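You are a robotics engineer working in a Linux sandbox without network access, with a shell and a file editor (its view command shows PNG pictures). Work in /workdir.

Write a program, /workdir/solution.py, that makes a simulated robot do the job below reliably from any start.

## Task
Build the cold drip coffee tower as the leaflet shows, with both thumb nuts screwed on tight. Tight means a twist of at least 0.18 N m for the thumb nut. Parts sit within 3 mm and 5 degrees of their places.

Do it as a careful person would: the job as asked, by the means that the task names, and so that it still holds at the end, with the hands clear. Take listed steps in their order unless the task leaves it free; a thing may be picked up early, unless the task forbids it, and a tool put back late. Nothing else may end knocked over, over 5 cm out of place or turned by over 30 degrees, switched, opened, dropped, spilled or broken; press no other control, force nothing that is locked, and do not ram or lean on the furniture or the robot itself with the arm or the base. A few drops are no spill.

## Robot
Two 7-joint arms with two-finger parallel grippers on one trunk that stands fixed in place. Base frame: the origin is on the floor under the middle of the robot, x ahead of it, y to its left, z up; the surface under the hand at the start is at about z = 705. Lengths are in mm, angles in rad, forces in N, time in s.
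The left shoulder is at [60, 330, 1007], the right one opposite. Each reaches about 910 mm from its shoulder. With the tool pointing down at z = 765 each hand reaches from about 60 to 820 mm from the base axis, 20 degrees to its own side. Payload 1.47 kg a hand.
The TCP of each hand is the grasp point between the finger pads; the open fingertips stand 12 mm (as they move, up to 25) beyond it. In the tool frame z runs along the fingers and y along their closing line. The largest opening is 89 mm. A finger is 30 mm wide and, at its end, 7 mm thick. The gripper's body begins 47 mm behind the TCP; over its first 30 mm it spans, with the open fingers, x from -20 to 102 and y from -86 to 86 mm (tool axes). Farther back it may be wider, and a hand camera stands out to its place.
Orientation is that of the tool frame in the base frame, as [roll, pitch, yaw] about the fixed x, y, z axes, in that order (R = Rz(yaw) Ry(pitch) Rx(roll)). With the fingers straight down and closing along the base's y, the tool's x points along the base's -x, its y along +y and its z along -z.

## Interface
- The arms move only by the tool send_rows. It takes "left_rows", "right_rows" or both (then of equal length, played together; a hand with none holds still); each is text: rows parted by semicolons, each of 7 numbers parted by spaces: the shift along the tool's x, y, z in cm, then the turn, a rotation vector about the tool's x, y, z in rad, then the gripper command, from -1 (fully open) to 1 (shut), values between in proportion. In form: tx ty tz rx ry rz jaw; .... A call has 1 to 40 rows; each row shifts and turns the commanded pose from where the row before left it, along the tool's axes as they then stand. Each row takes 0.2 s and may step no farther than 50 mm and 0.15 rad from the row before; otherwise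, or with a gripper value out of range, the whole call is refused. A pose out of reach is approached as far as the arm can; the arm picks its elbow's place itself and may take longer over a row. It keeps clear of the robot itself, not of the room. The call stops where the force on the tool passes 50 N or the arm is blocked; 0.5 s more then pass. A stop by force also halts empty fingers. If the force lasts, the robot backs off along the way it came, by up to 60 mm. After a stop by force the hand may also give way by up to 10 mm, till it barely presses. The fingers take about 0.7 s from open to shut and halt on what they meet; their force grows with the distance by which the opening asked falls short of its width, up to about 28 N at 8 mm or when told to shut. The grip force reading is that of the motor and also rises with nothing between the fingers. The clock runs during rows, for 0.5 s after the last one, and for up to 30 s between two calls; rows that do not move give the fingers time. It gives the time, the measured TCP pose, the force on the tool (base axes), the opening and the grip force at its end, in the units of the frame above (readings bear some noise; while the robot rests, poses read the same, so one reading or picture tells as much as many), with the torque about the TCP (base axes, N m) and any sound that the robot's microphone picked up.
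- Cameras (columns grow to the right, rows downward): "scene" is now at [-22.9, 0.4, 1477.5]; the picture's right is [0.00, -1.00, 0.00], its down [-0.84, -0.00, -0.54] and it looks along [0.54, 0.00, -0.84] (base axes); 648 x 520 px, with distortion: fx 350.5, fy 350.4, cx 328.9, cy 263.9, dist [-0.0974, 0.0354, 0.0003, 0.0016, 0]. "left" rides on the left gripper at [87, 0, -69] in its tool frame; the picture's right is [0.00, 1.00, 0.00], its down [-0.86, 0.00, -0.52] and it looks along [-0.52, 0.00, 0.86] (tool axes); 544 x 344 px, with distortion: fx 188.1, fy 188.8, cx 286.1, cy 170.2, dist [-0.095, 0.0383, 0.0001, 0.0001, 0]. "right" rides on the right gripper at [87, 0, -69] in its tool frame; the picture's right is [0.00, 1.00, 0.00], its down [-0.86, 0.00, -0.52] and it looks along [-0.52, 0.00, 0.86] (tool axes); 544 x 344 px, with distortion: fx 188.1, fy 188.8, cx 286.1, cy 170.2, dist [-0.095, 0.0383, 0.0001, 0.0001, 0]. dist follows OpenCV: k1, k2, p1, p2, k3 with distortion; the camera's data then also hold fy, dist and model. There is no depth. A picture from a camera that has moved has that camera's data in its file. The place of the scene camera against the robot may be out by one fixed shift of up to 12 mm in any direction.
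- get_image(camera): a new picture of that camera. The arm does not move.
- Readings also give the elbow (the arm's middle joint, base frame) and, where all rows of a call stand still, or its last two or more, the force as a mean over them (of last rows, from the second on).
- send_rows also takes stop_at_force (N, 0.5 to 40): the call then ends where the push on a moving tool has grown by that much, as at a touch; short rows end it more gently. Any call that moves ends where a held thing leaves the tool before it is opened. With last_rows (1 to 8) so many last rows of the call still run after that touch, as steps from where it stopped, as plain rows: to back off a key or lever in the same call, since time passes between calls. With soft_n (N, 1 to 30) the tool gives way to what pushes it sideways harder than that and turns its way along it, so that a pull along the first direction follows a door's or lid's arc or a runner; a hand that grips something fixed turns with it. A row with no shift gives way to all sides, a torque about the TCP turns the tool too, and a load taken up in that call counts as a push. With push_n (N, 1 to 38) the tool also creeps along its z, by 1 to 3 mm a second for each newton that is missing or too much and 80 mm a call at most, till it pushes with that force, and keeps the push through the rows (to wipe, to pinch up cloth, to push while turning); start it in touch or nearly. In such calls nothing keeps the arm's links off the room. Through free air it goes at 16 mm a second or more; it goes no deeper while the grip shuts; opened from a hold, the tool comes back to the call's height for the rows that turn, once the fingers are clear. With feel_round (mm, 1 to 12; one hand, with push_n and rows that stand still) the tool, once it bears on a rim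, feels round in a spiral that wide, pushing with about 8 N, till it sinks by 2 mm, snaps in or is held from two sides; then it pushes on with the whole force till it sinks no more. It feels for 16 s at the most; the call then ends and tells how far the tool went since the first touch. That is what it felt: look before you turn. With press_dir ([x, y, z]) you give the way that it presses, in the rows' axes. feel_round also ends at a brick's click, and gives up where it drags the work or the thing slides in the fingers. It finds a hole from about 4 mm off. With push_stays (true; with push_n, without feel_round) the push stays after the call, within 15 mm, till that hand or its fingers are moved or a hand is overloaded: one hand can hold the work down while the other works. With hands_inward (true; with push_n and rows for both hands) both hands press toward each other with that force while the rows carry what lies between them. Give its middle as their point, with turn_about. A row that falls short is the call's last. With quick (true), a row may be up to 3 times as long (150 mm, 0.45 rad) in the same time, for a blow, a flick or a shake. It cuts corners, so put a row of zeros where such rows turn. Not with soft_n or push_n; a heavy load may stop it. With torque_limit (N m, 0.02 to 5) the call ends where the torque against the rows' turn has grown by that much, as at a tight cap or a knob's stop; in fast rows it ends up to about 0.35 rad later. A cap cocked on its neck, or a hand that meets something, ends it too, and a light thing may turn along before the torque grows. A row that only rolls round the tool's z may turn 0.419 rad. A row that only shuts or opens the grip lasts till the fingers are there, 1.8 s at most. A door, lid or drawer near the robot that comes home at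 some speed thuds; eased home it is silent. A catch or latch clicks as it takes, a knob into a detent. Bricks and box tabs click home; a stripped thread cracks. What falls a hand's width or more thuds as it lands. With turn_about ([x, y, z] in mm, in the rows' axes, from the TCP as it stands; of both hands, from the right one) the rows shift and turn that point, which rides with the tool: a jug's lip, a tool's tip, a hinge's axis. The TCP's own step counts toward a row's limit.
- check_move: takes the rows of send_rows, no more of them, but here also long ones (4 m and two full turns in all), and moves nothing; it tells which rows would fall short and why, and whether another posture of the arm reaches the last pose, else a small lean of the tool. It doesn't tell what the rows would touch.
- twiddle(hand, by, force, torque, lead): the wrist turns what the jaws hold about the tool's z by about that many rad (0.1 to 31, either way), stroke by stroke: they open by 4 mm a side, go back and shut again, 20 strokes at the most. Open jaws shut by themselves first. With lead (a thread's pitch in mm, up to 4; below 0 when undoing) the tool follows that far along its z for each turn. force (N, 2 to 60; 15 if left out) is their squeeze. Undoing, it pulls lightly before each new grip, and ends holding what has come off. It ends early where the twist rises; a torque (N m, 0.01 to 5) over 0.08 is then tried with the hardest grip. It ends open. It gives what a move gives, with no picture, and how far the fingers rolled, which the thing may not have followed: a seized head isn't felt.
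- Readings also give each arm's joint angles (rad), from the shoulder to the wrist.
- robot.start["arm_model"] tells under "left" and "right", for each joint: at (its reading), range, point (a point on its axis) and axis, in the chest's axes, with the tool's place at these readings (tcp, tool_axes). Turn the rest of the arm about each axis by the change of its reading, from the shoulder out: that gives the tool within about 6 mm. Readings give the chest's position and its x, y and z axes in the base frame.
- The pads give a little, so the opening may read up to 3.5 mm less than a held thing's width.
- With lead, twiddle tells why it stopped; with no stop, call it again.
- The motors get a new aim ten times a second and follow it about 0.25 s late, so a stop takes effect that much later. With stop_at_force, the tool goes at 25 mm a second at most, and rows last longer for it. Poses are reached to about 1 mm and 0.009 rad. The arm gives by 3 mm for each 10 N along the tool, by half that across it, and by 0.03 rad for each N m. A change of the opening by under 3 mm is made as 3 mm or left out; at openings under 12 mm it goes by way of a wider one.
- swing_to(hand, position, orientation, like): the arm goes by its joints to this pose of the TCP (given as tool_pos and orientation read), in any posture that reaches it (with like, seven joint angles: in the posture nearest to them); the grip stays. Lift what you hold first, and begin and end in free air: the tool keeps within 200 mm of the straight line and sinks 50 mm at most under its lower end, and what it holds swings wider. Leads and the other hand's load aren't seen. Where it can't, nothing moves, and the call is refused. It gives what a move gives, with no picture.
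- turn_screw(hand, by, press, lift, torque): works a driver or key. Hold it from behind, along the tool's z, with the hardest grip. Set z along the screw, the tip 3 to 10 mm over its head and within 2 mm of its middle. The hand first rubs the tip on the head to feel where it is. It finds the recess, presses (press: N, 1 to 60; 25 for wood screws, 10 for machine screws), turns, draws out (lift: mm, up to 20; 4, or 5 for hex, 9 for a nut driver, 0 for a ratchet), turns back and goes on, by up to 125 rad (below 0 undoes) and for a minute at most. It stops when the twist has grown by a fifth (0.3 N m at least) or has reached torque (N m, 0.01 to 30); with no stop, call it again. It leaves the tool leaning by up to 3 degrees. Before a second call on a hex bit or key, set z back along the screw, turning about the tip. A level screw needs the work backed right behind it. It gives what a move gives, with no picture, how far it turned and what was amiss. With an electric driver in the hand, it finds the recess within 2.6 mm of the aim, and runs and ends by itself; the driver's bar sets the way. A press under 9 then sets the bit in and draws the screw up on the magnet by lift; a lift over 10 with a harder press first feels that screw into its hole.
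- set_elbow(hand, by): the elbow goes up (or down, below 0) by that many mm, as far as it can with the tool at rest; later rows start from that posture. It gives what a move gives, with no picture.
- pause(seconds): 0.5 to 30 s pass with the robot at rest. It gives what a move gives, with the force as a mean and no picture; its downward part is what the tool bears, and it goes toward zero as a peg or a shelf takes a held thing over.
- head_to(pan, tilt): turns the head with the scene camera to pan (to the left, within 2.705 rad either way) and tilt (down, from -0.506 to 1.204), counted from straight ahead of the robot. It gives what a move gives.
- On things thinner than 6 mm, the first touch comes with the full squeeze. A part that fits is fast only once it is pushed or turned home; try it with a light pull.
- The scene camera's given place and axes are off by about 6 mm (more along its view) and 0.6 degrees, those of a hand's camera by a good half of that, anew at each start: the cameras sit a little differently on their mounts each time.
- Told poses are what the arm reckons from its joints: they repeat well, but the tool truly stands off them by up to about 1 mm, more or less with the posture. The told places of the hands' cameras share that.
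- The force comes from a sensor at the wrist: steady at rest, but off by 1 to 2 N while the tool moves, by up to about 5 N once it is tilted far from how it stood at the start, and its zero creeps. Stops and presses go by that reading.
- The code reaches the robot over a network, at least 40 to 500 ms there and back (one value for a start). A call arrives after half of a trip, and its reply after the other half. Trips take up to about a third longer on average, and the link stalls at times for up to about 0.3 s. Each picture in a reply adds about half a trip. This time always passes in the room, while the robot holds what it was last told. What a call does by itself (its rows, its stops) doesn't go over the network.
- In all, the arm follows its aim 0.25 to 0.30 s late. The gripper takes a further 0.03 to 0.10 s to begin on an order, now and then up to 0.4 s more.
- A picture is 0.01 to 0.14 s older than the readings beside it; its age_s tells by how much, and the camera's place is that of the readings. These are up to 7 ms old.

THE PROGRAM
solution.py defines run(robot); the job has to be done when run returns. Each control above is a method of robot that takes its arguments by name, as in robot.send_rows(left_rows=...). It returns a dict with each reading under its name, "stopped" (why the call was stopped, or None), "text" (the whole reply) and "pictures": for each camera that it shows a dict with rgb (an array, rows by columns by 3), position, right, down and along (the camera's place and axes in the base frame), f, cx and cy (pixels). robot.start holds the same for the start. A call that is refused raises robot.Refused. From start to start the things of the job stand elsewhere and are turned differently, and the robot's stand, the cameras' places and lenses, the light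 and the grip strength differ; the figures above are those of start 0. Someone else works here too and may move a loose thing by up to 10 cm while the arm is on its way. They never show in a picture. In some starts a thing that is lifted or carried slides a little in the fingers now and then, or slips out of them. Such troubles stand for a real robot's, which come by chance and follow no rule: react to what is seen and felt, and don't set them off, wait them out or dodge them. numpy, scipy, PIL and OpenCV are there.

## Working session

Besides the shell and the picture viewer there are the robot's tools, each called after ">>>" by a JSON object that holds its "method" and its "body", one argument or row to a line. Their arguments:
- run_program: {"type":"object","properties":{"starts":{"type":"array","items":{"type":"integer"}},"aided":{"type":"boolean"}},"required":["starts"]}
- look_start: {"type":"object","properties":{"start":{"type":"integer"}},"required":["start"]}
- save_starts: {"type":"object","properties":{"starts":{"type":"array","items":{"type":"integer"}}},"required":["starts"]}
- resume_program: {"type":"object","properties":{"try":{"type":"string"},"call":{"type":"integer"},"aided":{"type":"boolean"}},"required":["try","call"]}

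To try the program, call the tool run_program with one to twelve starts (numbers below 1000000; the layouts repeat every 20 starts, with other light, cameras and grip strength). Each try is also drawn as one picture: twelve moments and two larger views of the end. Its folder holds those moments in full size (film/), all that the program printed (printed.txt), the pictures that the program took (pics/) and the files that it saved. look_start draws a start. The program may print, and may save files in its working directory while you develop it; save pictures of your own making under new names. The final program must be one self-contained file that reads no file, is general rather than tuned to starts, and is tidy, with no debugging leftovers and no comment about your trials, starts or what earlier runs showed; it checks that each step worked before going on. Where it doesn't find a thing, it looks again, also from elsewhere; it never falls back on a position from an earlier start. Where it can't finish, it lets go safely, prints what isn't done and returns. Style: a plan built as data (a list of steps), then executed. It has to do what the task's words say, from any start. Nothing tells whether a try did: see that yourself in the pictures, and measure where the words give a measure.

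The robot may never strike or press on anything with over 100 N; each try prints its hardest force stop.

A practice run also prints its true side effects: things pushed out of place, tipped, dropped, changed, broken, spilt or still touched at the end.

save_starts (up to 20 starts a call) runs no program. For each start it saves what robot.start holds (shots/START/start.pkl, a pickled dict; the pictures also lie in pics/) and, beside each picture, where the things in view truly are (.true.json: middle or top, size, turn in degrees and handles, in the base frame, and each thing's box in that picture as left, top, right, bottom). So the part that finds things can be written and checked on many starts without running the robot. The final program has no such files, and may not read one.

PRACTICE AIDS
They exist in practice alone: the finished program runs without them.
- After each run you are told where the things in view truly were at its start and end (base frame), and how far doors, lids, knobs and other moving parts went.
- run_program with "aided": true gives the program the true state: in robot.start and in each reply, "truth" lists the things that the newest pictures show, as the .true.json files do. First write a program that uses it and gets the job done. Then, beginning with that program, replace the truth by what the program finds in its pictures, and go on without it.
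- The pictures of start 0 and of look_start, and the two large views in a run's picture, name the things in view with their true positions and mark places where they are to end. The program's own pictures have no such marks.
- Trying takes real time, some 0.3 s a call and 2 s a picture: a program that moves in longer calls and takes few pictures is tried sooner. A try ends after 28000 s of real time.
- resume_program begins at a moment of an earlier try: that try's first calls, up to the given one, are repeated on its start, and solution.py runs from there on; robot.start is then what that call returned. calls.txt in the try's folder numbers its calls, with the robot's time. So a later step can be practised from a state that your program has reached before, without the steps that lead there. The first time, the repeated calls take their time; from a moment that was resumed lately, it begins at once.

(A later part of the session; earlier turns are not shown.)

>>> {"method": "run_program", "body": {
  "starts": [0,1,2,3,4,5,6,7,8,9],
  "aided": true
}}

```text
start 0: the program ran to its end; ended at 67 s after 47 calls; force stops 0; side effects: none; picture: runs/009_start0/film.png
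truly, at the start (base frame, mm): tower base middle [462.0, -40.0, 717.0], turned -90.0 degrees; long post middle [575.0, -240.0, 792.0], turned -96.0 degrees; short post middle [560.0, -379.0, 762.0], turned -96.0 degrees; long post middle [568.0, -309.0, 792.0], turned -96.0 degrees; short post middle [552.0, -448.0, 762.0], turned -96.0 degrees; drip jug middle [513.0, 155.0, 749.0], turned -84.0 degrees; jug funnel middle [330.0, 142.0, 719.0], turned -84.0 degrees; cup shelf middle [364.0, -285.0, 723.0], turned 60.0 degrees; grounds cup middle [506.0, 257.0, 741.0], turned -84.0 degrees; sieve disc middle [404.0, 296.0, 734.0], turned -84.0 degrees; cup lid middle [320.0, 237.0, 719.0], turned -84.0 degrees; flask shelf middle [489.0, -295.0, 723.0], turned -96.0 degrees; water flask middle [491.0, 358.0, 761.0], turned -84.0 degrees; valve needle middle [417.0, 198.0, 775.0], turned -84.0 degrees; flask lid middle [310.0, 331.0, 719.0], turned -84.0 degrees; thumb nut middle [388.0, -425.0, 718.0], turned -96.0 degrees
truly, at the end (base frame, mm): tower base middle [462.0, -40.0, 717.0], turned -90.0 degrees; long post middle [575.0, -240.0, 792.0], turned -96.0 degrees; short post middle [560.0, -379.0, 762.0], turned -96.0 degrees; long post middle [568.0, -309.0, 792.0], turned -96.0 degrees; short post middle [552.0, -448.0, 762.0], turned -96.0 degrees; drip jug middle [513.0, 155.0, 749.0], turned -84.0 degrees; jug funnel middle [330.0, 142.0, 719.0], turned -84.0 degrees; cup shelf middle [364.0, -285.0, 723.0], turned 60.0 degrees; grounds cup middle [506.0, 257.0, 741.0], turned -84.0 degrees; sieve disc middle [404.0, 296.0, 734.0], turned -84.0 degrees; cup lid middle [320.0, 237.0, 719.0], turned -84.0 degrees; flask shelf middle [489.0, -295.0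, 723.0], turned -96.0 degrees; water flask middle [491.0, 358.0, 761.0], turned -84.0 degrees; valve needle middle [417.0, 198.0, 775.0], turned -84.0 degrees; flask lid middle [310.0, 331.0, 719.0], turned -84.0 degrees; thumb nut middle [388.0, -425.0, 718.0], turned -96.0 degrees
left [] 0.553
right [] 0.503

start 1: the program ran to its end; ended at 83 s after 47 calls; force stops 0; side effects: none; picture: runs/009_start1/film.png
truly, at the start (base frame, mm): tower base middle [460.0, 27.0, 717.0], turned -91.0 degrees; long post middle [534.0, -184.0, 792.0], turned -97.0 degrees; short post middle [516.0, -323.0, 762.0], turned -97.0 degrees; long post middle [525.0, -253.0, 792.0], turned -97.0 degrees; short post middle [507.0, -392.0, 762.0], turned -97.0 degrees; drip jug middle [540.0, 193.0, 749.0], turned -90.0 degrees; jug funnel middle [357.0, 200.0, 719.0], turned -90.0 degrees; cup shelf middle [364.0, -228.0, 723.0], turned -97.0 degrees; grounds cup middle [544.0, 295.0, 741.0], turned -90.0 degrees; sieve disc middle [447.0, 345.0, 734.0], turned -90.0 degrees; cup lid middle [357.0, 295.0, 719.0], turned -90.0 degrees; flask shelf middle [446.0, -238.0, 723.0], turned -97.0 degrees; water flask middle [540.0, 397.0, 761.0], turned -90.0 degrees; valve needle middle [449.0, 246.0, 775.0], turned -90.0 degrees; flask lid middle [357.0, 390.0, 719.0], turned -90.0 degrees; thumb nut middle [344.0, -366.0, 718.0], turned -97.0 degrees
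truly, at the end (base frame, mm): tower base middle [460.0, 27.0, 717.0], turned -91.0 degrees; long post middle [534.0, -184.0, 792.0], turned -97.0 degrees; short post middle [516.0, -323.0, 762.0], turned -97.0 degrees; long post middle [525.0, -253.0, 792.0], turned -97.0 degrees; short post middle [507.0, -392.0, 762.0], turned -97.0 degrees; drip jug middle [540.0, 193.0, 749.0], turned -90.0 degrees; jug funnel middle [357.0, 200.0, 719.0], turned -90.0 degrees; cup shelf middle [364.0, -228.0, 723.0], turned -97.0 degrees; grounds cup middle [544.0, 295.0, 741.0], turned -90.0 degrees; sieve disc middle [447.0, 345.0, 734.0], turned -90.0 degrees; cup lid middle [357.0, 295.0, 719.0], turned -90.0 degrees; flask shelf middle [446.0, -238.0, 723.0], turned -97.0 degrees; water flask middle [540.0, 397.0, 761.0], turned -90.0 degrees; valve needle middle [449.0, 246.0, 775.0], turned -90.0 degrees; flask lid middle [357.0, 390.0, 719.0], turned -90.0 degrees; thumb nut middle [344.0, -366.0, 718.0], turned -97.0 degrees
left [] 0.497
right [] 0.531

start 2: the program ran to its end; ended at 63 s after 47 calls; force stops 0; side effects: none; picture: runs/009_start2/film.png
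truly, at the start (base frame, mm): tower base middle [503.0, 16.0, 717.0], turned -102.0 degrees; long post middle [536.0, -180.0, 792.0], turned -81.0 degrees; short post middle [558.0, -319.0, 762.0], turned -81.0 degrees; long post middle [547.0, -249.0, 792.0], turned -81.0 degrees; short post middle [569.0, -388.0, 762.0], turned -81.0 degrees; drip jug middle [623.0, 200.0, 749.0], turned -88.0 degrees; jug funnel middle [440.0, 199.0, 719.0], turned -88.0 degrees; cup shelf middle [322.0, -146.0, 721.0], turned 79.0 degrees; grounds cup middle [623.0, 302.0, 741.0], turned -88.0 degrees; sieve disc middle [524.0, 348.0, 734.0], turned -88.0 degrees; cup lid middle [436.0, 294.0, 719.0], turned -88.0 degrees; flask shelf middle [467.0, -257.0, 723.0], turned -81.0 degrees; water flask middle [614.0, 403.0, 761.0], turned -88.0 degrees; valve needle middle [530.0, 249.0, 775.0], turned -88.0 degrees; flask lid middle [432.0, 389.0, 719.0], turned -88.0 degrees; thumb nut middle [405.0, -409.0, 718.0], turned -81.0 degrees
truly, at the end (base frame, mm): tower base middle [503.0, 16.0, 717.0], turned -102.0 degrees; long post middle [536.0, -180.0, 792.0], turned -81.0 degrees; short post middle [558.0, -319.0, 762.0], turned -81.0 degrees; long post middle [547.0, -249.0, 792.0], turned -81.0 degrees; short post middle [569.0, -388.0, 762.0], turned -81.0 degrees; drip jug middle [623.0, 200.0, 749.0], turned -88.0 degrees; jug funnel middle [440.0, 199.0, 719.0], turned -88.0 degrees; cup shelf middle [322.0, -146.0, 721.0], turned 79.0 degrees; grounds cup middle [623.0, 302.0, 741.0], turned -88.0 degrees; sieve disc middle [524.0, 348.0, 734.0], turned -88.0 degrees; cup lid middle [436.0, 294.0, 719.0], turned -88.0 degrees; flask shelf middle [467.0, -257.0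, 723.0], turned -81.0 degrees; water flask middle [614.0, 403.0, 761.0], turned -88.0 degrees; valve needle middle [530.0, 249.0, 775.0], turned -88.0 degrees; flask lid middle [432.0, 389.0, 719.0], turned -88.0 degrees; thumb nut middle [405.0, -409.0, 718.0], turned -81.0 degrees
left [] 0.44
right [] 0.482

start 3: the program ran to its end; ended at 78 s after 47 calls; force stops 0; side effects: none; picture: runs/009_start3/film.png
truly, at the start (base frame, mm): tower base middle [491.0, -140.0, 717.0], turned -80.0 degrees; long post middle [600.0, -337.0, 792.0], turned -86.0 degrees; short post middle [609.0, -477.0, 762.0], turned -86.0 degrees; long post middle [605.0, -407.0, 792.0], turned -86.0 degrees; short post middle [614.0, -546.0, 762.0], turned -86.0 degrees; drip jug middle [562.0, 53.0, 749.0], turned -85.0 degrees; jug funnel middle [379.0, 45.0, 719.0], turned -85.0 degrees; cup shelf middle [352.0, -393.0, 718.0], turned -87.0 degrees; grounds cup middle [558.0, 155.0, 741.0], turned -85.0 degrees; sieve disc middle [457.0, 197.0, 734.0], turned -85.0 degrees; cup lid middle [372.0, 140.0, 719.0], turned -85.0 degrees; flask shelf middle [525.0, -407.0, 723.0], turned -86.0 degrees; water flask middle [546.0, 256.0, 761.0], turned -85.0 degrees; valve needle middle [468.0, 98.0, 775.0], turned -85.0 degrees; flask lid middle [364.0, 234.0, 719.0], turned -85.0 degrees; thumb nut middle [449.0, -552.0, 718.0], turned -86.0 degrees
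truly, at the end (base frame, mm): tower base middle [491.0, -140.0, 717.0], turned -80.0 degrees; long post middle [600.0, -337.0, 792.0], turned -86.0 degrees; short post middle [609.0, -477.0, 762.0], turned -86.0 degrees; long post middle [605.0, -407.0, 792.0], turned -86.0 degrees; short post middle [614.0, -546.0, 762.0], turned -86.0 degrees; drip jug middle [562.0, 53.0, 749.0], turned -85.0 degrees; jug funnel middle [379.0, 45.0, 719.0], turned -85.0 degrees; cup shelf middle [352.0, -393.0, 718.0], turned -87.0 degrees; grounds cup middle [558.0, 155.0, 741.0], turned -85.0 degrees; sieve disc middle [457.0, 197.0, 734.0], turned -85.0 degrees; cup lid middle [372.0, 140.0, 719.0], turned -85.0 degrees; flask shelf middle [525.0, -407.0, 723.0], turned -86.0 degrees; water flask middle [546.0, 256.0, 761.0], turned -85.0 degrees; valve needle middle [468.0, 98.0, 775.0], turned -85.0 degrees; flask lid middle [364.0, 234.0, 719.0], turned -85.0 degrees; thumb nut middle [449.0, -552.0, 718.0], turned -86.0 degrees
left [] 0.407
right [] -0.112

start 4: the program ran to its end; ended at 70 s after 47 calls; force stops 0; side effects: none; picture: runs/009_start4/film.png
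truly, at the start (base frame, mm): tower base middle [495.0, -155.0, 717.0], turned -88.0 degrees; long post middle [588.0, -345.0, 792.0], turned -92.0 degrees; short post middle [583.0, -485.0, 762.0], turned -92.0 degrees; long post middle [586.0, -415.0, 792.0], turned -92.0 degrees; short post middle [581.0, -555.0, 762.0], turned -92.0 degrees; drip jug middle [567.0, 26.0, 749.0], turned -97.0 degrees; jug funnel middle [386.0, 56.0, 719.0], turned -97.0 degrees; cup shelf middle [360.0, -393.0, 723.0], turned 51.0 degrees; grounds cup middle [583.0, 127.0, 741.0], turned -97.0 degrees; sieve disc middle [493.0, 189.0, 734.0], turned -97.0 degrees; cup lid middle [398.0, 150.0, 719.0], turned -97.0 degrees; flask shelf middle [506.0, -408.0, 723.0], turned -92.0 degrees; water flask middle [592.0, 229.0, 761.0], turned -97.0 degrees; valve needle middle [483.0, 90.0, 775.0], turned -97.0 degrees; flask lid middle [410.0, 245.0, 719.0], turned -97.0 degrees; thumb nut middle [416.0, -545.0, 718.0], turned -92.0 degrees
truly, at the end (base frame, mm): tower base middle [495.0, -155.0, 717.0], turned -88.0 degrees; long post middle [588.0, -345.0, 792.0], turned -92.0 degrees; short post middle [583.0, -485.0, 762.0], turned -92.0 degrees; long post middle [586.0, -415.0, 792.0], turned -92.0 degrees; short post middle [581.0, -555.0, 762.0], turned -92.0 degrees; drip jug middle [567.0, 26.0, 749.0], turned -97.0 degrees; jug funnel middle [386.0, 56.0, 719.0], turned -97.0 degrees; cup shelf middle [360.0, -393.0, 723.0], turned 51.0 degrees; grounds cup middle [583.0, 127.0, 741.0], turned -97.0 degrees; sieve disc middle [493.0, 189.0, 734.0], turned -97.0 degrees; cup lid middle [398.0, 150.0, 719.0], turned -97.0 degrees; flask shelf middle [506.0, -408.0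, 723.0], turned -92.0 degrees; water flask middle [592.0, 229.0, 761.0], turned -97.0 degrees; valve needle middle [483.0, 90.0, 775.0], turned -97.0 degrees; flask lid middle [410.0, 245.0, 719.0], turned -97.0 degrees; thumb nut middle [416.0, -545.0, 718.0], turned -92.0 degrees
left [] 0.56
right [] -0.141

start 5: the program ran to its end; ended at 84 s after 47 calls; force stops 0; side effects: none; picture: runs/009_start5/film.png
truly, at the start (base frame, mm): tower base middle [426.0, -156.0, 717.0], turned -93.0 degrees; long post middle [476.0, -324.0, 792.0], turned -91.0 degrees; short post middle [475.0, -464.0, 762.0], turned -91.0 degrees; long post middle [475.0, -394.0, 792.0], turned -91.0 degrees; short post middle [474.0, -534.0, 762.0], turned -91.0 degrees; drip jug middle [493.0, 39.0, 749.0], turned -95.0 degrees; jug funnel middle [311.0, 63.0, 719.0], turned -95.0 degrees; cup shelf middle [243.0, -294.0, 721.0], turned -57.0 degrees; grounds cup middle [506.0, 140.0, 741.0], turned -95.0 degrees; sieve disc middle [414.0, 199.0, 734.0], turned -95.0 degrees; cup lid middle [320.0, 157.0, 719.0], turned -95.0 degrees; flask shelf middle [396.0, -388.0, 723.0], turned -91.0 degrees; water flask middle [512.0, 242.0, 761.0], turned -95.0 degrees; valve needle middle [408.0, 100.0, 775.0], turned -95.0 degrees; flask lid middle [329.0, 252.0, 719.0], turned -95.0 degrees; thumb nut middle [309.0, -526.0, 718.0], turned -91.0 degrees
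truly, at the end (base frame, mm): tower base middle [426.0, -156.0, 717.0], turned -93.0 degrees; long post middle [476.0, -324.0, 792.0], turned -91.0 degrees; short post middle [475.0, -464.0, 762.0], turned -91.0 degrees; long post middle [475.0, -394.0, 792.0], turned -91.0 degrees; short post middle [474.0, -534.0, 762.0], turned -91.0 degrees; drip jug middle [493.0, 39.0, 749.0], turned -95.0 degrees; jug funnel middle [311.0, 63.0, 719.0], turned -95.0 degrees; cup shelf middle [243.0, -294.0, 721.0], turned -57.0 degrees; grounds cup middle [506.0, 140.0, 741.0], turned -95.0 degrees; sieve disc middle [414.0, 199.0, 734.0], turned -95.0 degrees; cup lid middle [320.0, 157.0, 719.0], turned -95.0 degrees; flask shelf middle [396.0, -388.0, 723.0], turned -91.0 degrees; water flask middle [512.0, 242.0, 761.0], turned -95.0 degrees; valve needle middle [408.0, 100.0, 775.0], turned -95.0 degrees; flask lid middle [329.0, 252.0, 719.0], turned -95.0 degrees; thumb nut middle [309.0, -526.0, 718.0], turned -91.0 degrees
left [] 0.497
right [] 0.204

start 6: the program ran to its end; ended at 62 s after 47 calls; force stops 0; side effects: none; picture: runs/009_start6/film.png
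truly, at the start (base frame, mm): tower base middle [446.0, -96.0, 717.0], turned -96.0 degrees; long post middle [535.0, -296.0, 792.0], turned -94.0 degrees; short post middle [525.0, -436.0, 762.0], turned -94.0 degrees; long post middle [530.0, -366.0, 792.0], turned -94.0 degrees; short post middle [520.0, -505.0, 762.0], turned -94.0 degrees; drip jug middle [523.0, 103.0, 749.0], turned -86.0 degrees; jug funnel middle [340.0, 98.0, 719.0], turned -86.0 degrees; cup shelf middle [347.0, -366.0, 722.0], turned 82.0 degrees; grounds cup middle [521.0, 205.0, 741.0], turned -86.0 degrees; sieve disc middle [421.0, 249.0, 734.0], turned -86.0 degrees; cup lid middle [334.0, 193.0, 719.0], turned -86.0 degrees; flask shelf middle [451.0, -355.0, 723.0], turned -94.0 degrees; water flask middle [510.0, 306.0, 761.0], turned -86.0 degrees; valve needle middle [430.0, 150.0, 775.0], turned -86.0 degrees; flask lid middle [328.0, 288.0, 719.0], turned -86.0 degrees; thumb nut middle [356.0, -489.0, 718.0], turned -94.0 degrees
truly, at the end (base frame, mm): tower base middle [446.0, -96.0, 717.0], turned -96.0 degrees; long post middle [535.0, -296.0, 792.0], turned -94.0 degrees; short post middle [525.0, -436.0, 762.0], turned -94.0 degrees; long post middle [530.0, -366.0, 792.0], turned -94.0 degrees; short post middle [520.0, -505.0, 762.0], turned -94.0 degrees; drip jug middle [523.0, 103.0, 749.0], turned -86.0 degrees; jug funnel middle [340.0, 98.0, 719.0], turned -86.0 degrees; cup shelf middle [347.0, -366.0, 722.0], turned 82.0 degrees; grounds cup middle [521.0, 205.0, 741.0], turned -86.0 degrees; sieve disc middle [421.0, 249.0, 734.0], turned -86.0 degrees; cup lid middle [334.0, 193.0, 719.0], turned -86.0 degrees; flask shelf middle [451.0, -355.0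, 723.0], turned -94.0 degrees; water flask middle [510.0, 306.0, 761.0], turned -86.0 degrees; valve needle middle [430.0, 150.0, 775.0], turned -86.0 degrees; flask lid middle [328.0, 288.0, 719.0], turned -86.0 degrees; thumb nut middle [356.0, -489.0, 718.0], turned -94.0 degrees
left [] 0.389
right [] -0.005

start 7: the program ran to its end; ended at 67 s after 47 calls; force stops 0; side effects: none; picture: runs/009_start7/film.png
truly, at the start (base frame, mm): tower base middle [470.0, 14.0, 717.0], turned -96.0 degrees; long post middle [537.0, -170.0, 792.0], turned -90.0 degrees; short post middle [538.0, -310.0, 762.0], turned -90.0 degrees; long post middle [538.0, -240.0, 792.0], turned -90.0 degrees; short post middle [538.0, -380.0, 762.0], turned -90.0 degrees; drip jug middle [556.0, 198.0, 749.0], turned -91.0 degrees; jug funnel middle [373.0, 210.0, 719.0], turned -91.0 degrees; cup shelf middle [351.0, -198.0, 723.0], turned 91.0 degrees; grounds cup middle [562.0, 300.0, 741.0], turned -91.0 degrees; sieve disc middle [466.0, 352.0, 734.0], turned -91.0 degrees; cup lid middle [375.0, 304.0, 719.0], turned -91.0 degrees; flask shelf middle [458.0, -235.0, 723.0], turned -90.0 degrees; water flask middle [561.0, 402.0, 761.0], turned -91.0 degrees; valve needle middle [467.0, 253.0, 775.0], turned -91.0 degrees; flask lid middle [377.0, 399.0, 719.0], turned -91.0 degrees; thumb nut middle [373.0, -376.0, 718.0], turned -90.0 degrees
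truly, at the end (base frame, mm): tower base middle [470.0, 14.0, 717.0], turned -96.0 degrees; long post middle [537.0, -170.0, 792.0], turned -90.0 degrees; short post middle [538.0, -310.0, 762.0], turned -90.0 degrees; long post middle [538.0, -240.0, 792.0], turned -90.0 degrees; short post middle [538.0, -380.0, 762.0], turned -90.0 degrees; drip jug middle [556.0, 198.0, 749.0], turned -91.0 degrees; jug funnel middle [373.0, 210.0, 719.0], turned -91.0 degrees; cup shelf middle [351.0, -198.0, 723.0], turned 91.0 degrees; grounds cup middle [562.0, 300.0, 741.0], turned -91.0 degrees; sieve disc middle [466.0, 352.0, 734.0], turned -91.0 degrees; cup lid middle [375.0, 304.0, 719.0], turned -91.0 degrees; flask shelf middle [458.0, -235.0, 723.0], turned -90.0 degrees; water flask middle [561.0, 402.0, 761.0], turned -91.0 degrees; valve needle middle [467.0, 253.0, 775.0], turned -91.0 degrees; flask lid middle [377.0, 399.0, 719.0], turned -91.0 degrees; thumb nut middle [373.0, -376.0, 718.0], turned -90.0 degrees
left [] 0.478
right [] 0.546

start 8: the program ran to its end; ended at 67 s after 47 calls; force stops 0; side effects: none; picture: runs/009_start8/film.png
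truly, at the start (base frame, mm): tower base middle [425.0, -81.0, 717.0], turned -88.0 degrees; long post middle [479.0, -272.0, 792.0], turned -83.0 degrees; short post middle [495.0, -411.0, 762.0], turned -83.0 degrees; long post middle [487.0, -342.0, 792.0], turned -83.0 degrees; short post middle [503.0, -481.0, 762.0], turned -83.0 degrees; drip jug middle [489.0, 109.0, 749.0], turned -84.0 degrees; jug funnel middle [306.0, 96.0, 719.0], turned -84.0 degrees; cup shelf middle [278.0, -229.0, 721.0], turned 94.0 degrees; grounds cup middle [481.0, 211.0, 741.0], turned -84.0 degrees; sieve disc middle [379.0, 250.0, 734.0], turned -84.0 degrees; cup lid middle [295.0, 191.0, 719.0], turned -84.0 degrees; flask shelf middle [407.0, -346.0, 723.0], turned -83.0 degrees; water flask middle [466.0, 312.0, 761.0], turned -84.0 degrees; valve needle middle [393.0, 152.0, 775.0], turned -84.0 degrees; flask lid middle [285.0, 285.0, 719.0], turned -84.0 degrees; thumb nut middle [339.0, -495.0, 718.0], turned -83.0 degrees
truly, at the end (base frame, mm): tower base middle [425.0, -81.0, 717.0], turned -88.0 degrees; long post middle [479.0, -272.0, 792.0], turned -83.0 degrees; short post middle [495.0, -411.0, 762.0], turned -83.0 degrees; long post middle [487.0, -342.0, 792.0], turned -83.0 degrees; short post middle [503.0, -481.0, 762.0], turned -83.0 degrees; drip jug middle [489.0, 109.0, 749.0], turned -84.0 degrees; jug funnel middle [306.0, 96.0, 719.0], turned -84.0 degrees; cup shelf middle [278.0, -229.0, 721.0], turned 94.0 degrees; grounds cup middle [481.0, 211.0, 741.0], turned -84.0 degrees; sieve disc middle [379.0, 250.0, 734.0], turned -84.0 degrees; cup lid middle [295.0, 191.0, 719.0], turned -84.0 degrees; flask shelf middle [407.0, -346.0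, 723.0], turned -83.0 degrees; water flask middle [466.0, 312.0, 761.0], turned -84.0 degrees; valve needle middle [393.0, 152.0, 775.0], turned -84.0 degrees; flask lid middle [285.0, 285.0, 719.0], turned -84.0 degrees; thumb nut middle [339.0, -495.0, 718.0], turned -83.0 degrees
left [] 0.623
right [] 0.056

start 9: the program ran to its end; ended at 62 s after 47 calls; force stops 0; side effects: none; picture: runs/009_start9/film.png
truly, at the start (base frame, mm): tower base middle [575.0, -91.0, 717.0], turned -93.0 degrees; long post middle [657.0, -289.0, 792.0], turned -87.0 degrees; short post middle [664.0, -429.0, 762.0], turned -87.0 degrees; long post middle [661.0, -359.0, 792.0], turned -87.0 degrees; short post middle [667.0, -499.0, 762.0], turned -87.0 degrees; drip jug middle [661.0, 97.0, 749.0], turned -88.0 degrees; jug funnel middle [478.0, 99.0, 719.0], turned -88.0 degrees; cup shelf middle [389.0, -181.0, 711.0], turned 99.0 degrees; grounds cup middle [662.0, 200.0, 741.0], turned -88.0 degrees; sieve disc middle [564.0, 247.0, 734.0], turned -88.0 degrees; cup lid middle [475.0, 194.0, 719.0], turned -88.0 degrees; flask shelf middle [581.0, -358.0, 723.0], turned -87.0 degrees; water flask middle [655.0, 301.0, 761.0], turned -88.0 degrees; valve needle middle [569.0, 148.0, 775.0], turned -88.0 degrees; flask lid middle [473.0, 289.0, 719.0], turned -88.0 degrees; thumb nut middle [502.0, -502.0, 718.0], turned -87.0 degrees
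truly, at the end (base frame, mm): tower base middle [575.0, -91.0, 717.0], turned -93.0 degrees; long post middle [657.0, -289.0, 792.0], turned -87.0 degrees; short post middle [664.0, -429.0, 762.0], turned -87.0 degrees; long post middle [661.0, -359.0, 792.0], turned -87.0 degrees; short post middle [667.0, -499.0, 762.0], turned -87.0 degrees; drip jug middle [661.0, 97.0, 749.0], turned -88.0 degrees; jug funnel middle [478.0, 99.0, 719.0], turned -88.0 degrees; cup shelf middle [389.0, -181.0, 711.0], turned 99.0 degrees; grounds cup middle [662.0, 200.0, 741.0], turned -88.0 degrees; sieve disc middle [564.0, 247.0, 734.0], turned -88.0 degrees; cup lid middle [475.0, 194.0, 719.0], turned -88.0 degrees; flask shelf middle [581.0, -358.0, 723.0], turned -87.0 degrees; water flask middle [655.0, 301.0, 761.0], turned -88.0 degrees; valve needle middle [569.0, 148.0, 775.0], turned -88.0 degrees; flask lid middle [473.0, 289.0, 719.0], turned -88.0 degrees; thumb nut middle [502.0, -502.0, 718.0], turned -87.0 degrees
left [] 0.475
right [] 0.309
```

>>> {"method": "run_program", "body": {
  "starts": [10,11,12,13,14,15,16,17,18,19],
  "aided": true
}}

```text
start 10: the program ran to its end; ended at 71 s after 47 calls; force stops 0; side effects: none; picture: runs/010_start10/film.png
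truly, at the start (base frame, mm): tower base middle [544.0, -47.0, 717.0], turned -78.0 degrees; long post middle [595.0, -229.0, 792.0], turned -77.0 degrees; short post middle [626.0, -365.0, 762.0], turned -77.0 degrees; long post middle [611.0, -297.0, 792.0], turned -77.0 degrees; short post middle [641.0, -434.0, 762.0], turned -77.0 degrees; drip jug middle [658.0, 138.0, 749.0], turned -89.0 degrees; jug funnel middle [475.0, 142.0, 719.0], turned -89.0 degrees; cup shelf middle [451.0, -328.0, 723.0], turned -77.0 degrees; grounds cup middle [661.0, 240.0, 741.0], turned -89.0 degrees; sieve disc middle [563.0, 288.0, 734.0], turned -89.0 degrees; cup lid middle [474.0, 237.0, 719.0], turned -89.0 degrees; flask shelf middle [531.0, -310.0, 723.0], turned -77.0 degrees; water flask middle [656.0, 341.0, 761.0], turned -89.0 degrees; valve needle middle [567.0, 189.0, 775.0], turned -89.0 degrees; flask lid middle [473.0, 332.0, 719.0], turned -89.0 degrees; thumb nut middle [479.0, -465.0, 718.0], turned -77.0 degrees
truly, at the end (base frame, mm): tower base middle [544.0, -47.0, 717.0], turned -78.0 degrees; long post middle [595.0, -229.0, 792.0], turned -77.0 degrees; short post middle [626.0, -365.0, 762.0], turned -77.0 degrees; long post middle [611.0, -297.0, 792.0], turned -77.0 degrees; short post middle [641.0, -434.0, 762.0], turned -77.0 degrees; drip jug middle [658.0, 138.0, 749.0], turned -89.0 degrees; jug funnel middle [475.0, 142.0, 719.0], turned -89.0 degrees; cup shelf middle [451.0, -328.0, 723.0], turned -77.0 degrees; grounds cup middle [661.0, 240.0, 741.0], turned -89.0 degrees; sieve disc middle [563.0, 288.0, 734.0], turned -89.0 degrees; cup lid middle [474.0, 237.0, 719.0], turned -89.0 degrees; flask shelf middle [531.0,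 -310.0, 723.0], turned -77.0 degrees; water flask middle [656.0, 341.0, 761.0], turned -89.0 degrees; valve needle middle [567.0, 189.0, 775.0], turned -89.0 degrees; flask lid middle [473.0, 332.0, 719.0], turned -89.0 degrees; thumb nut middle [479.0, -465.0, 718.0], turned -77.0 degrees
left [] 0.496
right [] 0.426

start 11: the program ran to its end; ended at 74 s after 47 calls; force stops 0; side effects: none; picture: runs/010_start11/film.png
truly, at the start (base frame, mm): tower base middle [572.0, -97.0, 717.0], turned -87.0 degrees; long post middle [629.0, -291.0, 792.0], turned -89.0 degrees; short post middle [631.0, -431.0, 762.0], turned -89.0 degrees; long post middle [630.0, -361.0, 792.0], turned -89.0 degrees; short post middle [633.0, -501.0, 762.0], turned -89.0 degrees; drip jug middle [610.0, 94.0, 749.0], turned -87.0 degrees; jug funnel middle [427.0, 92.0, 719.0], turned -87.0 degrees; cup shelf middle [436.0, -350.0, 723.0], turned 79.0 degrees; grounds cup middle [609.0, 196.0, 741.0], turned -87.0 degrees; sieve disc middle [510.0, 241.0, 734.0], turned -87.0 degrees; cup lid middle [422.0, 187.0, 719.0], turned -87.0 degrees; flask shelf middle [550.0, -357.0, 723.0], turned -89.0 degrees; water flask middle [600.0, 298.0, 761.0], turned -87.0 degrees; valve needle middle [517.0, 143.0, 775.0], turned -87.0 degrees; flask lid middle [418.0, 282.0, 719.0], turned -87.0 degrees; thumb nut middle [467.0, -498.0, 718.0], turned -89.0 degrees
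truly, at the end (base frame, mm): tower base middle [572.0, -97.0, 717.0], turned -87.0 degrees; long post middle [629.0, -291.0, 792.0], turned -89.0 degrees; short post middle [631.0, -431.0, 762.0], turned -89.0 degrees; long post middle [630.0, -361.0, 792.0], turned -89.0 degrees; short post middle [633.0, -501.0, 762.0], turned -89.0 degrees; drip jug middle [610.0, 94.0, 749.0], turned -87.0 degrees; jug funnel middle [427.0, 92.0, 719.0], turned -87.0 degrees; cup shelf middle [436.0, -350.0, 723.0], turned 79.0 degrees; grounds cup middle [609.0, 196.0, 741.0], turned -87.0 degrees; sieve disc middle [510.0, 241.0, 734.0], turned -87.0 degrees; cup lid middle [422.0, 187.0, 719.0], turned -87.0 degrees; flask shelf middle [550.0, -357.0, 723.0], turned -89.0 degrees; water flask middle [600.0, 298.0, 761.0], turned -87.0 degrees; valve needle middle [517.0, 143.0, 775.0], turned -87.0 degrees; flask lid middle [418.0, 282.0, 719.0], turned -87.0 degrees; thumb nut middle [467.0, -498.0, 718.0], turned -89.0 degrees
left [] 0.489
right [] 0.318

start 12: the program ran to its end; ended at 66 s after 47 calls; force stops 0; side effects: none; picture: runs/010_start12/film.png
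truly, at the start (base frame, mm): tower base middle [534.0, -146.0, 717.0], turned -81.0 degrees; long post middle [646.0, -333.0, 792.0], turned -86.0 degrees; short post middle [655.0, -473.0, 762.0], turned -86.0 degrees; long post middle [650.0, -403.0, 792.0], turned -86.0 degrees; short post middle [660.0, -543.0, 762.0], turned -86.0 degrees; drip jug middle [658.0, 33.0, 749.0], turned -95.0 degrees; jug funnel middle [477.0, 57.0, 719.0], turned -95.0 degrees; cup shelf middle [487.0, -409.0, 723.0], turned -86.0 degrees; grounds cup middle [672.0, 134.0, 741.0], turned -95.0 degrees; sieve disc middle [580.0, 193.0, 734.0], turned -95.0 degrees; cup lid middle [485.0, 151.0, 719.0], turned -95.0 degrees; flask shelf middle [570.0, -404.0, 723.0], turned -86.0 degrees; water flask middle [677.0, 236.0, 761.0], turned -95.0 degrees; valve needle middle [573.0, 94.0, 775.0], turned -95.0 degrees; flask lid middle [494.0, 246.0, 719.0], turned -95.0 degrees; thumb nut middle [495.0, -549.0, 718.0], turned -86.0 degrees
truly, at the end (base frame, mm): tower base middle [534.0, -146.0, 717.0], turned -81.0 degrees; long post middle [646.0, -333.0, 792.0], turned -86.0 degrees; short post middle [655.0, -473.0, 762.0], turned -86.0 degrees; long post middle [650.0, -403.0, 792.0], turned -86.0 degrees; short post middle [660.0, -543.0, 762.0], turned -86.0 degrees; drip jug middle [658.0, 33.0, 749.0], turned -95.0 degrees; jug funnel middle [477.0, 57.0, 719.0], turned -95.0 degrees; cup shelf middle [487.0, -409.0, 723.0], turned -86.0 degrees; grounds cup middle [672.0, 134.0, 741.0], turned -95.0 degrees; sieve disc middle [580.0, 193.0, 734.0], turned -95.0 degrees; cup lid middle [485.0, 151.0, 719.0], turned -95.0 degrees; flask shelf middle [570.0, -404.0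, 723.0], turned -86.0 degrees; water flask middle [677.0, 236.0, 761.0], turned -95.0 degrees; valve needle middle [573.0, 94.0, 775.0], turned -95.0 degrees; flask lid middle [494.0, 246.0, 719.0], turned -95.0 degrees; thumb nut middle [495.0, -549.0, 718.0], turned -86.0 degrees
left [] 0.527
right [] 0.216

start 13: the program ran to its end; ended at 70 s after 47 calls; force stops 0; side effects: none; picture: runs/010_start13/film.png
truly, at the start (base frame, mm): tower base middle [566.0, -95.0, 717.0], turned -87.0 degrees; long post middle [646.0, -275.0, 792.0], turned -93.0 degrees; short post middle [638.0, -415.0, 762.0], turned -93.0 degrees; long post middle [642.0, -345.0, 792.0], turned -93.0 degrees; short post middle [634.0, -485.0, 762.0], turned -93.0 degrees; drip jug middle [613.0, 105.0, 749.0], turned -87.0 degrees; jug funnel middle [430.0, 103.0, 719.0], turned -87.0 degrees; cup shelf middle [479.0, -330.0, 723.0], turned -93.0 degrees; grounds cup middle [612.0, 207.0, 741.0], turned -87.0 degrees; sieve disc middle [513.0, 252.0, 734.0], turned -87.0 degrees; cup lid middle [425.0, 198.0, 719.0], turned -87.0 degrees; flask shelf middle [562.0, -335.0, 723.0], turned -93.0 degrees; water flask middle [603.0, 308.0, 761.0], turned -87.0 degrees; valve needle middle [520.0, 153.0, 775.0], turned -87.0 degrees; flask lid middle [421.0, 293.0, 719.0], turned -87.0 degrees; thumb nut middle [469.0, -470.0, 718.0], turned -93.0 degrees
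truly, at the end (base frame, mm): tower base middle [566.0, -95.0, 717.0], turned -87.0 degrees; long post middle [646.0, -275.0, 792.0], turned -93.0 degrees; short post middle [638.0, -415.0, 762.0], turned -93.0 degrees; long post middle [642.0, -345.0, 792.0], turned -93.0 degrees; short post middle [634.0, -485.0, 762.0], turned -93.0 degrees; drip jug middle [613.0, 105.0, 749.0], turned -87.0 degrees; jug funnel middle [430.0, 103.0, 719.0], turned -87.0 degrees; cup shelf middle [479.0, -330.0, 723.0], turned -93.0 degrees; grounds cup middle [612.0, 207.0, 741.0], turned -87.0 degrees; sieve disc middle [513.0, 252.0, 734.0], turned -87.0 degrees; cup lid middle [425.0, 198.0, 719.0], turned -87.0 degrees; flask shelf middle [562.0, -335.0, 723.0], turned -93.0 degrees; water flask middle [603.0, 308.0, 761.0], turned -87.0 degrees; valve needle middle [520.0, 153.0, 775.0], turned -87.0 degrees; flask lid middle [421.0, 293.0, 719.0], turned -87.0 degrees; thumb nut middle [469.0, -470.0, 718.0], turned -93.0 degrees
left [] 0.473
right [] 0.288

start 14: the program ran to its end; ended at 82 s after 47 calls; force stops 0; side effects: none; picture: runs/010_start14/film.png
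truly, at the start (base frame, mm): tower base middle [504.0, -101.0, 717.0], turned -90.0 degrees; long post middle [572.0, -270.0, 792.0], turned -83.0 degrees; short post middle [589.0, -409.0, 762.0], turned -83.0 degrees; long post middle [580.0, -339.0, 792.0], turned -83.0 degrees; short post middle [598.0, -478.0, 762.0], turned -83.0 degrees; drip jug middle [548.0, 80.0, 749.0], turned -101.0 degrees; jug funnel middle [370.0, 122.0, 719.0], turned -101.0 degrees; cup shelf middle [418.0, -355.0, 723.0], turned -83.0 degrees; grounds cup middle [572.0, 179.0, 741.0], turned -101.0 degrees; sieve disc middle [486.0, 247.0, 734.0], turned -101.0 degrees; cup lid middle [388.0, 216.0, 719.0], turned -101.0 degrees; flask shelf middle [500.0, -345.0, 723.0], turned -83.0 degrees; water flask middle [587.0, 280.0, 761.0], turned -101.0 degrees; valve needle middle [469.0, 150.0, 775.0], turned -101.0 degrees; flask lid middle [407.0, 309.0, 719.0], turned -101.0 degrees; thumb nut middle [434.0, -494.0, 718.0], turned -83.0 degrees
truly, at the end (base frame, mm): tower base middle [504.0, -101.0, 717.0], turned -90.0 degrees; long post middle [572.0, -270.0, 792.0], turned -83.0 degrees; short post middle [589.0, -409.0, 762.0], turned -83.0 degrees; long post middle [580.0, -339.0, 792.0], turned -83.0 degrees; short post middle [598.0, -478.0, 762.0], turned -83.0 degrees; drip jug middle [548.0, 80.0, 749.0], turned -101.0 degrees; jug funnel middle [370.0, 122.0, 719.0], turned -101.0 degrees; cup shelf middle [418.0, -355.0, 723.0], turned -83.0 degrees; grounds cup middle [572.0, 179.0, 741.0], turned -101.0 degrees; sieve disc middle [486.0, 247.0, 734.0], turned -101.0 degrees; cup lid middle [388.0, 216.0, 719.0], turned -101.0 degrees; flask shelf middle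 [500.0, -345.0, 723.0], turned -83.0 degrees; water flask middle [587.0, 280.0, 761.0], turned -101.0 degrees; valve needle middle [469.0, 150.0, 775.0], turned -101.0 degrees; flask lid middle [407.0, 309.0, 719.0], turned -101.0 degrees; thumb nut middle [434.0, -494.0, 718.0], turned -83.0 degrees
left [] 0.518
right [] 0.354

start 15: the program ran to its end; ended at 65 s after 47 calls; force stops 0; side effects: none; picture: runs/010_start15/film.png
truly, at the start (base frame, mm): tower base middle [573.0, 15.0, 717.0], turned -102.0 degrees; long post middle [655.0, -178.0, 792.0], turned -83.0 degrees; short post middle [672.0, -317.0, 762.0], turned -83.0 degrees; long post middle [664.0, -248.0, 792.0], turned -83.0 degrees; short post middle [680.0, -387.0, 762.0], turned -83.0 degrees; drip jug middle [632.0, 196.0, 749.0], turned -93.0 degrees; jug funnel middle [449.0, 212.0, 719.0], turned -93.0 degrees; cup shelf middle [453.0, -270.0, 723.0], turned -48.0 degrees; grounds cup middle [641.0, 297.0, 741.0], turned -93.0 degrees; sieve disc middle [547.0, 352.0, 734.0], turned -93.0 degrees; cup lid middle [454.0, 307.0, 719.0], turned -93.0 degrees; flask shelf middle [584.0, -252.0, 723.0], turned -83.0 degrees; water flask middle [643.0, 399.0, 761.0], turned -93.0 degrees; valve needle middle [544.0, 253.0, 775.0], turned -93.0 degrees; flask lid middle [459.0, 402.0, 719.0], turned -93.0 degrees; thumb nut middle [515.0, -401.0, 718.0], turned -83.0 degrees
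truly, at the end (base frame, mm): tower base middle [573.0, 15.0, 717.0], turned -102.0 degrees; long post middle [655.0, -178.0, 792.0], turned -83.0 degrees; short post middle [672.0, -317.0, 762.0], turned -83.0 degrees; long post middle [664.0, -248.0, 792.0], turned -83.0 degrees; short post middle [680.0, -387.0, 762.0], turned -83.0 degrees; drip jug middle [632.0, 196.0, 749.0], turned -93.0 degrees; jug funnel middle [449.0, 212.0, 719.0], turned -93.0 degrees; cup shelf middle [453.0, -270.0, 723.0], turned -48.0 degrees; grounds cup middle [641.0, 297.0, 741.0], turned -93.0 degrees; sieve disc middle [547.0, 352.0, 734.0], turned -93.0 degrees; cup lid middle [454.0, 307.0, 719.0], turned -93.0 degrees; flask shelf middle [584.0, -252.0, 723.0], turned -83.0 degrees; water flask middle [643.0, 399.0, 761.0], turned -93.0 degrees; valve needle middle [544.0, 253.0, 775.0], turned -93.0 degrees; flask lid middle [459.0, 402.0, 719.0], turned -93.0 degrees; thumb nut middle [515.0, -401.0, 718.0], turned -83.0 degrees
left [] 0.447
right [] 0.475

start 16: the program ran to its end; ended at 74 s after 47 calls; force stops 0; side effects: none; picture: runs/010_start16/film.png
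truly, at the start (base frame, mm): tower base middle [452.0, -77.0, 717.0], turned -87.0 degrees; long post middle [512.0, -280.0, 792.0], turned -84.0 degrees; short post middle [526.0, -419.0, 762.0], turned -84.0 degrees; long post middle [519.0, -349.0, 792.0], turned -84.0 degrees; short post middle [534.0, -489.0, 762.0], turned -84.0 degrees; drip jug middle [535.0, 95.0, 749.0], turned -91.0 degrees; jug funnel middle [352.0, 106.0, 719.0], turned -91.0 degrees; cup shelf middle [256.0, -244.0, 717.0], turned 98.0 degrees; grounds cup middle [541.0, 197.0, 741.0], turned -91.0 degrees; sieve disc middle [445.0, 249.0, 734.0], turned -91.0 degrees; cup lid middle [354.0, 201.0, 719.0], turned -91.0 degrees; flask shelf middle [439.0, -353.0, 723.0], turned -84.0 degrees; water flask middle [539.0, 299.0, 761.0], turned -91.0 degrees; valve needle middle [445.0, 150.0, 775.0], turned -91.0 degrees; flask lid middle [356.0, 296.0, 719.0], turned -91.0 degrees; thumb nut middle [369.0, -501.0, 718.0], turned -84.0 degrees
truly, at the end (base frame, mm): tower base middle [452.0, -77.0, 717.0], turned -87.0 degrees; long post middle [512.0, -280.0, 792.0], turned -84.0 degrees; short post middle [526.0, -419.0, 762.0], turned -84.0 degrees; long post middle [519.0, -349.0, 792.0], turned -84.0 degrees; short post middle [534.0, -489.0, 762.0], turned -84.0 degrees; drip jug middle [535.0, 95.0, 749.0], turned -91.0 degrees; jug funnel middle [352.0, 106.0, 719.0], turned -91.0 degrees; cup shelf middle [256.0, -244.0, 717.0], turned 98.0 degrees; grounds cup middle [541.0, 197.0, 741.0], turned -91.0 degrees; sieve disc middle [445.0, 249.0, 734.0], turned -91.0 degrees; cup lid middle [354.0, 201.0, 719.0], turned -91.0 degrees; flask shelf middle [439.0, -353.0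, 723.0], turned -84.0 degrees; water flask middle [539.0, 299.0, 761.0], turned -91.0 degrees; valve needle middle [445.0, 150.0, 775.0], turned -91.0 degrees; flask lid middle [356.0, 296.0, 719.0], turned -91.0 degrees; thumb nut middle [369.0, -501.0, 718.0], turned -84.0 degrees
left [] 0.567
right [] 0.019

start 17: the program ran to its end; ended at 68 s after 47 calls; force stops 0; side effects: none; picture: runs/010_start17/film.png
truly, at the start (base frame, mm): tower base middle [553.0, 48.0, 717.0], turned -88.0 degrees; long post middle [644.0, -140.0, 792.0], turned -96.0 degrees; short post middle [630.0, -280.0, 762.0], turned -96.0 degrees; long post middle [637.0, -210.0, 792.0], turned -96.0 degrees; short post middle [622.0, -349.0, 762.0], turned -96.0 degrees; drip jug middle [624.0, 250.0, 749.0], turned -86.0 degrees; jug funnel middle [441.0, 244.0, 719.0], turned -86.0 degrees; cup shelf middle [409.0, -127.0, 720.0], turned -103.0 degrees; grounds cup middle [621.0, 352.0, 741.0], turned -86.0 degrees; sieve disc middle [520.0, 395.0, 734.0], turned -86.0 degrees; cup lid middle [434.0, 339.0, 719.0], turned -86.0 degrees; flask shelf middle [558.0, -197.0, 723.0], turned -96.0 degrees; water flask middle [609.0, 454.0, 761.0], turned -86.0 degrees; valve needle middle [530.0, 297.0, 775.0], turned -86.0 degrees; flask lid middle [427.0, 434.0, 719.0], turned -86.0 degrees; thumb nut middle [459.0, -328.0, 718.0], turned -96.0 degrees
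truly, at the end (base frame, mm): tower base middle [553.0, 48.0, 717.0], turned -88.0 degrees; long post middle [644.0, -140.0, 792.0], turned -96.0 degrees; short post middle [630.0, -280.0, 762.0], turned -96.0 degrees; long post middle [637.0, -210.0, 792.0], turned -96.0 degrees; short post middle [622.0, -349.0, 762.0], turned -96.0 degrees; drip jug middle [624.0, 250.0, 749.0], turned -86.0 degrees; jug funnel middle [441.0, 244.0, 719.0], turned -86.0 degrees; cup shelf middle [409.0, -127.0, 720.0], turned -103.0 degrees; grounds cup middle [621.0, 352.0, 741.0], turned -86.0 degrees; sieve disc middle [520.0, 395.0, 734.0], turned -86.0 degrees; cup lid middle [434.0, 339.0, 719.0], turned -86.0 degrees; flask shelf middle [558.0, -197.0, 723.0], turned -96.0 degrees; water flask middle [609.0, 454.0, 761.0], turned -86.0 degrees; valve needle middle [530.0, 297.0, 775.0], turned -86.0 degrees; flask lid middle [427.0, 434.0, 719.0], turned -86.0 degrees; thumb nut middle [459.0, -328.0, 718.0], turned -96.0 degrees
left [] 0.41
right [] 0.466

start 18: the program ran to its end; ended at 71 s after 47 calls; force stops 0; side effects: none; picture: runs/010_start18/film.png
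truly, at the start (base frame, mm): tower base middle [442.0, 15.0, 717.0], turned -87.0 degrees; long post middle [553.0, -193.0, 792.0], turned -96.0 degrees; short post middle [539.0, -332.0, 762.0], turned -96.0 degrees; long post middle [546.0, -263.0, 792.0], turned -96.0 degrees; short post middle [532.0, -402.0, 762.0], turned -96.0 degrees; drip jug middle [524.0, 199.0, 749.0], turned -86.0 degrees; jug funnel middle [341.0, 193.0, 719.0], turned -86.0 degrees; cup shelf middle [309.0, -240.0, 721.0], turned 117.0 degrees; grounds cup middle [521.0, 301.0, 741.0], turned -86.0 degrees; sieve disc middle [421.0, 344.0, 734.0], turned -86.0 degrees; cup lid middle [334.0, 288.0, 719.0], turned -86.0 degrees; flask shelf middle [467.0, -250.0, 723.0], turned -96.0 degrees; water flask middle [510.0, 402.0, 761.0], turned -86.0 degrees; valve needle middle [430.0, 245.0, 775.0], turned -86.0 degrees; flask lid middle [328.0, 382.0, 719.0], turned -86.0 degrees; thumb nut middle [368.0, -380.0, 718.0], turned -96.0 degrees
truly, at the end (base frame, mm): tower base middle [442.0, 15.0, 717.0], turned -87.0 degrees; long post middle [553.0, -193.0, 792.0], turned -96.0 degrees; short post middle [539.0, -332.0, 762.0], turned -96.0 degrees; long post middle [546.0, -263.0, 792.0], turned -96.0 degrees; short post middle [532.0, -402.0, 762.0], turned -96.0 degrees; drip jug middle [524.0, 199.0, 749.0], turned -86.0 degrees; jug funnel middle [341.0, 193.0, 719.0], turned -86.0 degrees; cup shelf middle [309.0, -240.0, 721.0], turned 117.0 degrees; grounds cup middle [521.0, 301.0, 741.0], turned -86.0 degrees; sieve disc middle [421.0, 344.0, 734.0], turned -86.0 degrees; cup lid middle [334.0, 288.0, 719.0], turned -86.0 degrees; flask shelf middle [467.0, -250.0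, 723.0], turned -96.0 degrees; water flask middle [510.0, 402.0, 761.0], turned -86.0 degrees; valve needle middle [430.0, 245.0, 775.0], turned -86.0 degrees; flask lid middle [328.0, 382.0, 719.0], turned -86.0 degrees; thumb nut middle [368.0, -380.0, 718.0], turned -96.0 degrees
left [] 0.494
right [] 0.569

start 19: the program ran to its end; ended at 62 s after 47 calls; force stops 0; side effects: none; picture: runs/010_start19/film.png
truly, at the start (base frame, mm): tower base middle [484.0, 5.0, 717.0], turned -100.0 degrees; long post middle [603.0, -179.0, 792.0], turned -86.0 degrees; short post middle [612.0, -319.0, 762.0], turned -86.0 degrees; long post middle [607.0, -249.0, 792.0], turned -86.0 degrees; short post middle [616.0, -389.0, 762.0], turned -86.0 degrees; drip jug middle [572.0, 197.0, 749.0], turned -91.0 degrees; jug funnel middle [389.0, 207.0, 719.0], turned -91.0 degrees; cup shelf middle [444.0, -255.0, 723.0], turned -86.0 degrees; grounds cup middle [577.0, 299.0, 741.0], turned -91.0 degrees; sieve disc middle [481.0, 350.0, 734.0], turned -91.0 degrees; cup lid middle [390.0, 302.0, 719.0], turned -91.0 degrees; flask shelf middle [527.0, -249.0, 723.0], turned -86.0 degrees; water flask middle [575.0, 401.0, 761.0], turned -91.0 degrees; valve needle middle [482.0, 251.0, 775.0], turned -91.0 degrees; flask lid middle [392.0, 397.0, 719.0], turned -91.0 degrees; thumb nut middle [451.0, -395.0, 718.0], turned -86.0 degrees
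truly, at the end (base frame, mm): tower base middle [484.0, 5.0, 717.0], turned -100.0 degrees; long post middle [603.0, -179.0, 792.0], turned -86.0 degrees; short post middle [612.0, -319.0, 762.0], turned -86.0 degrees; long post middle [607.0, -249.0, 792.0], turned -86.0 degrees; short post middle [616.0, -389.0, 762.0], turned -86.0 degrees; drip jug middle [572.0, 197.0, 749.0], turned -91.0 degrees; jug funnel middle [389.0, 207.0, 719.0], turned -91.0 degrees; cup shelf middle [444.0, -255.0, 723.0], turned -86.0 degrees; grounds cup middle [577.0, 299.0, 741.0], turned -91.0 degrees; sieve disc middle [481.0, 350.0, 734.0], turned -91.0 degrees; cup lid middle [390.0, 302.0, 719.0], turned -91.0 degrees; flask shelf middle [527.0, -249.0, 723.0], turned -86.0 degrees; water flask middle [575.0, 401.0, 761.0], turned -91.0 degrees; valve needle middle [482.0, 251.0, 775.0], turned -91.0 degrees; flask lid middle [392.0, 397.0, 719.0], turned -91.0 degrees; thumb nut middle [451.0, -395.0, 718.0], turned -86.0 degrees
left [] 0.463
right [] 0.525
```

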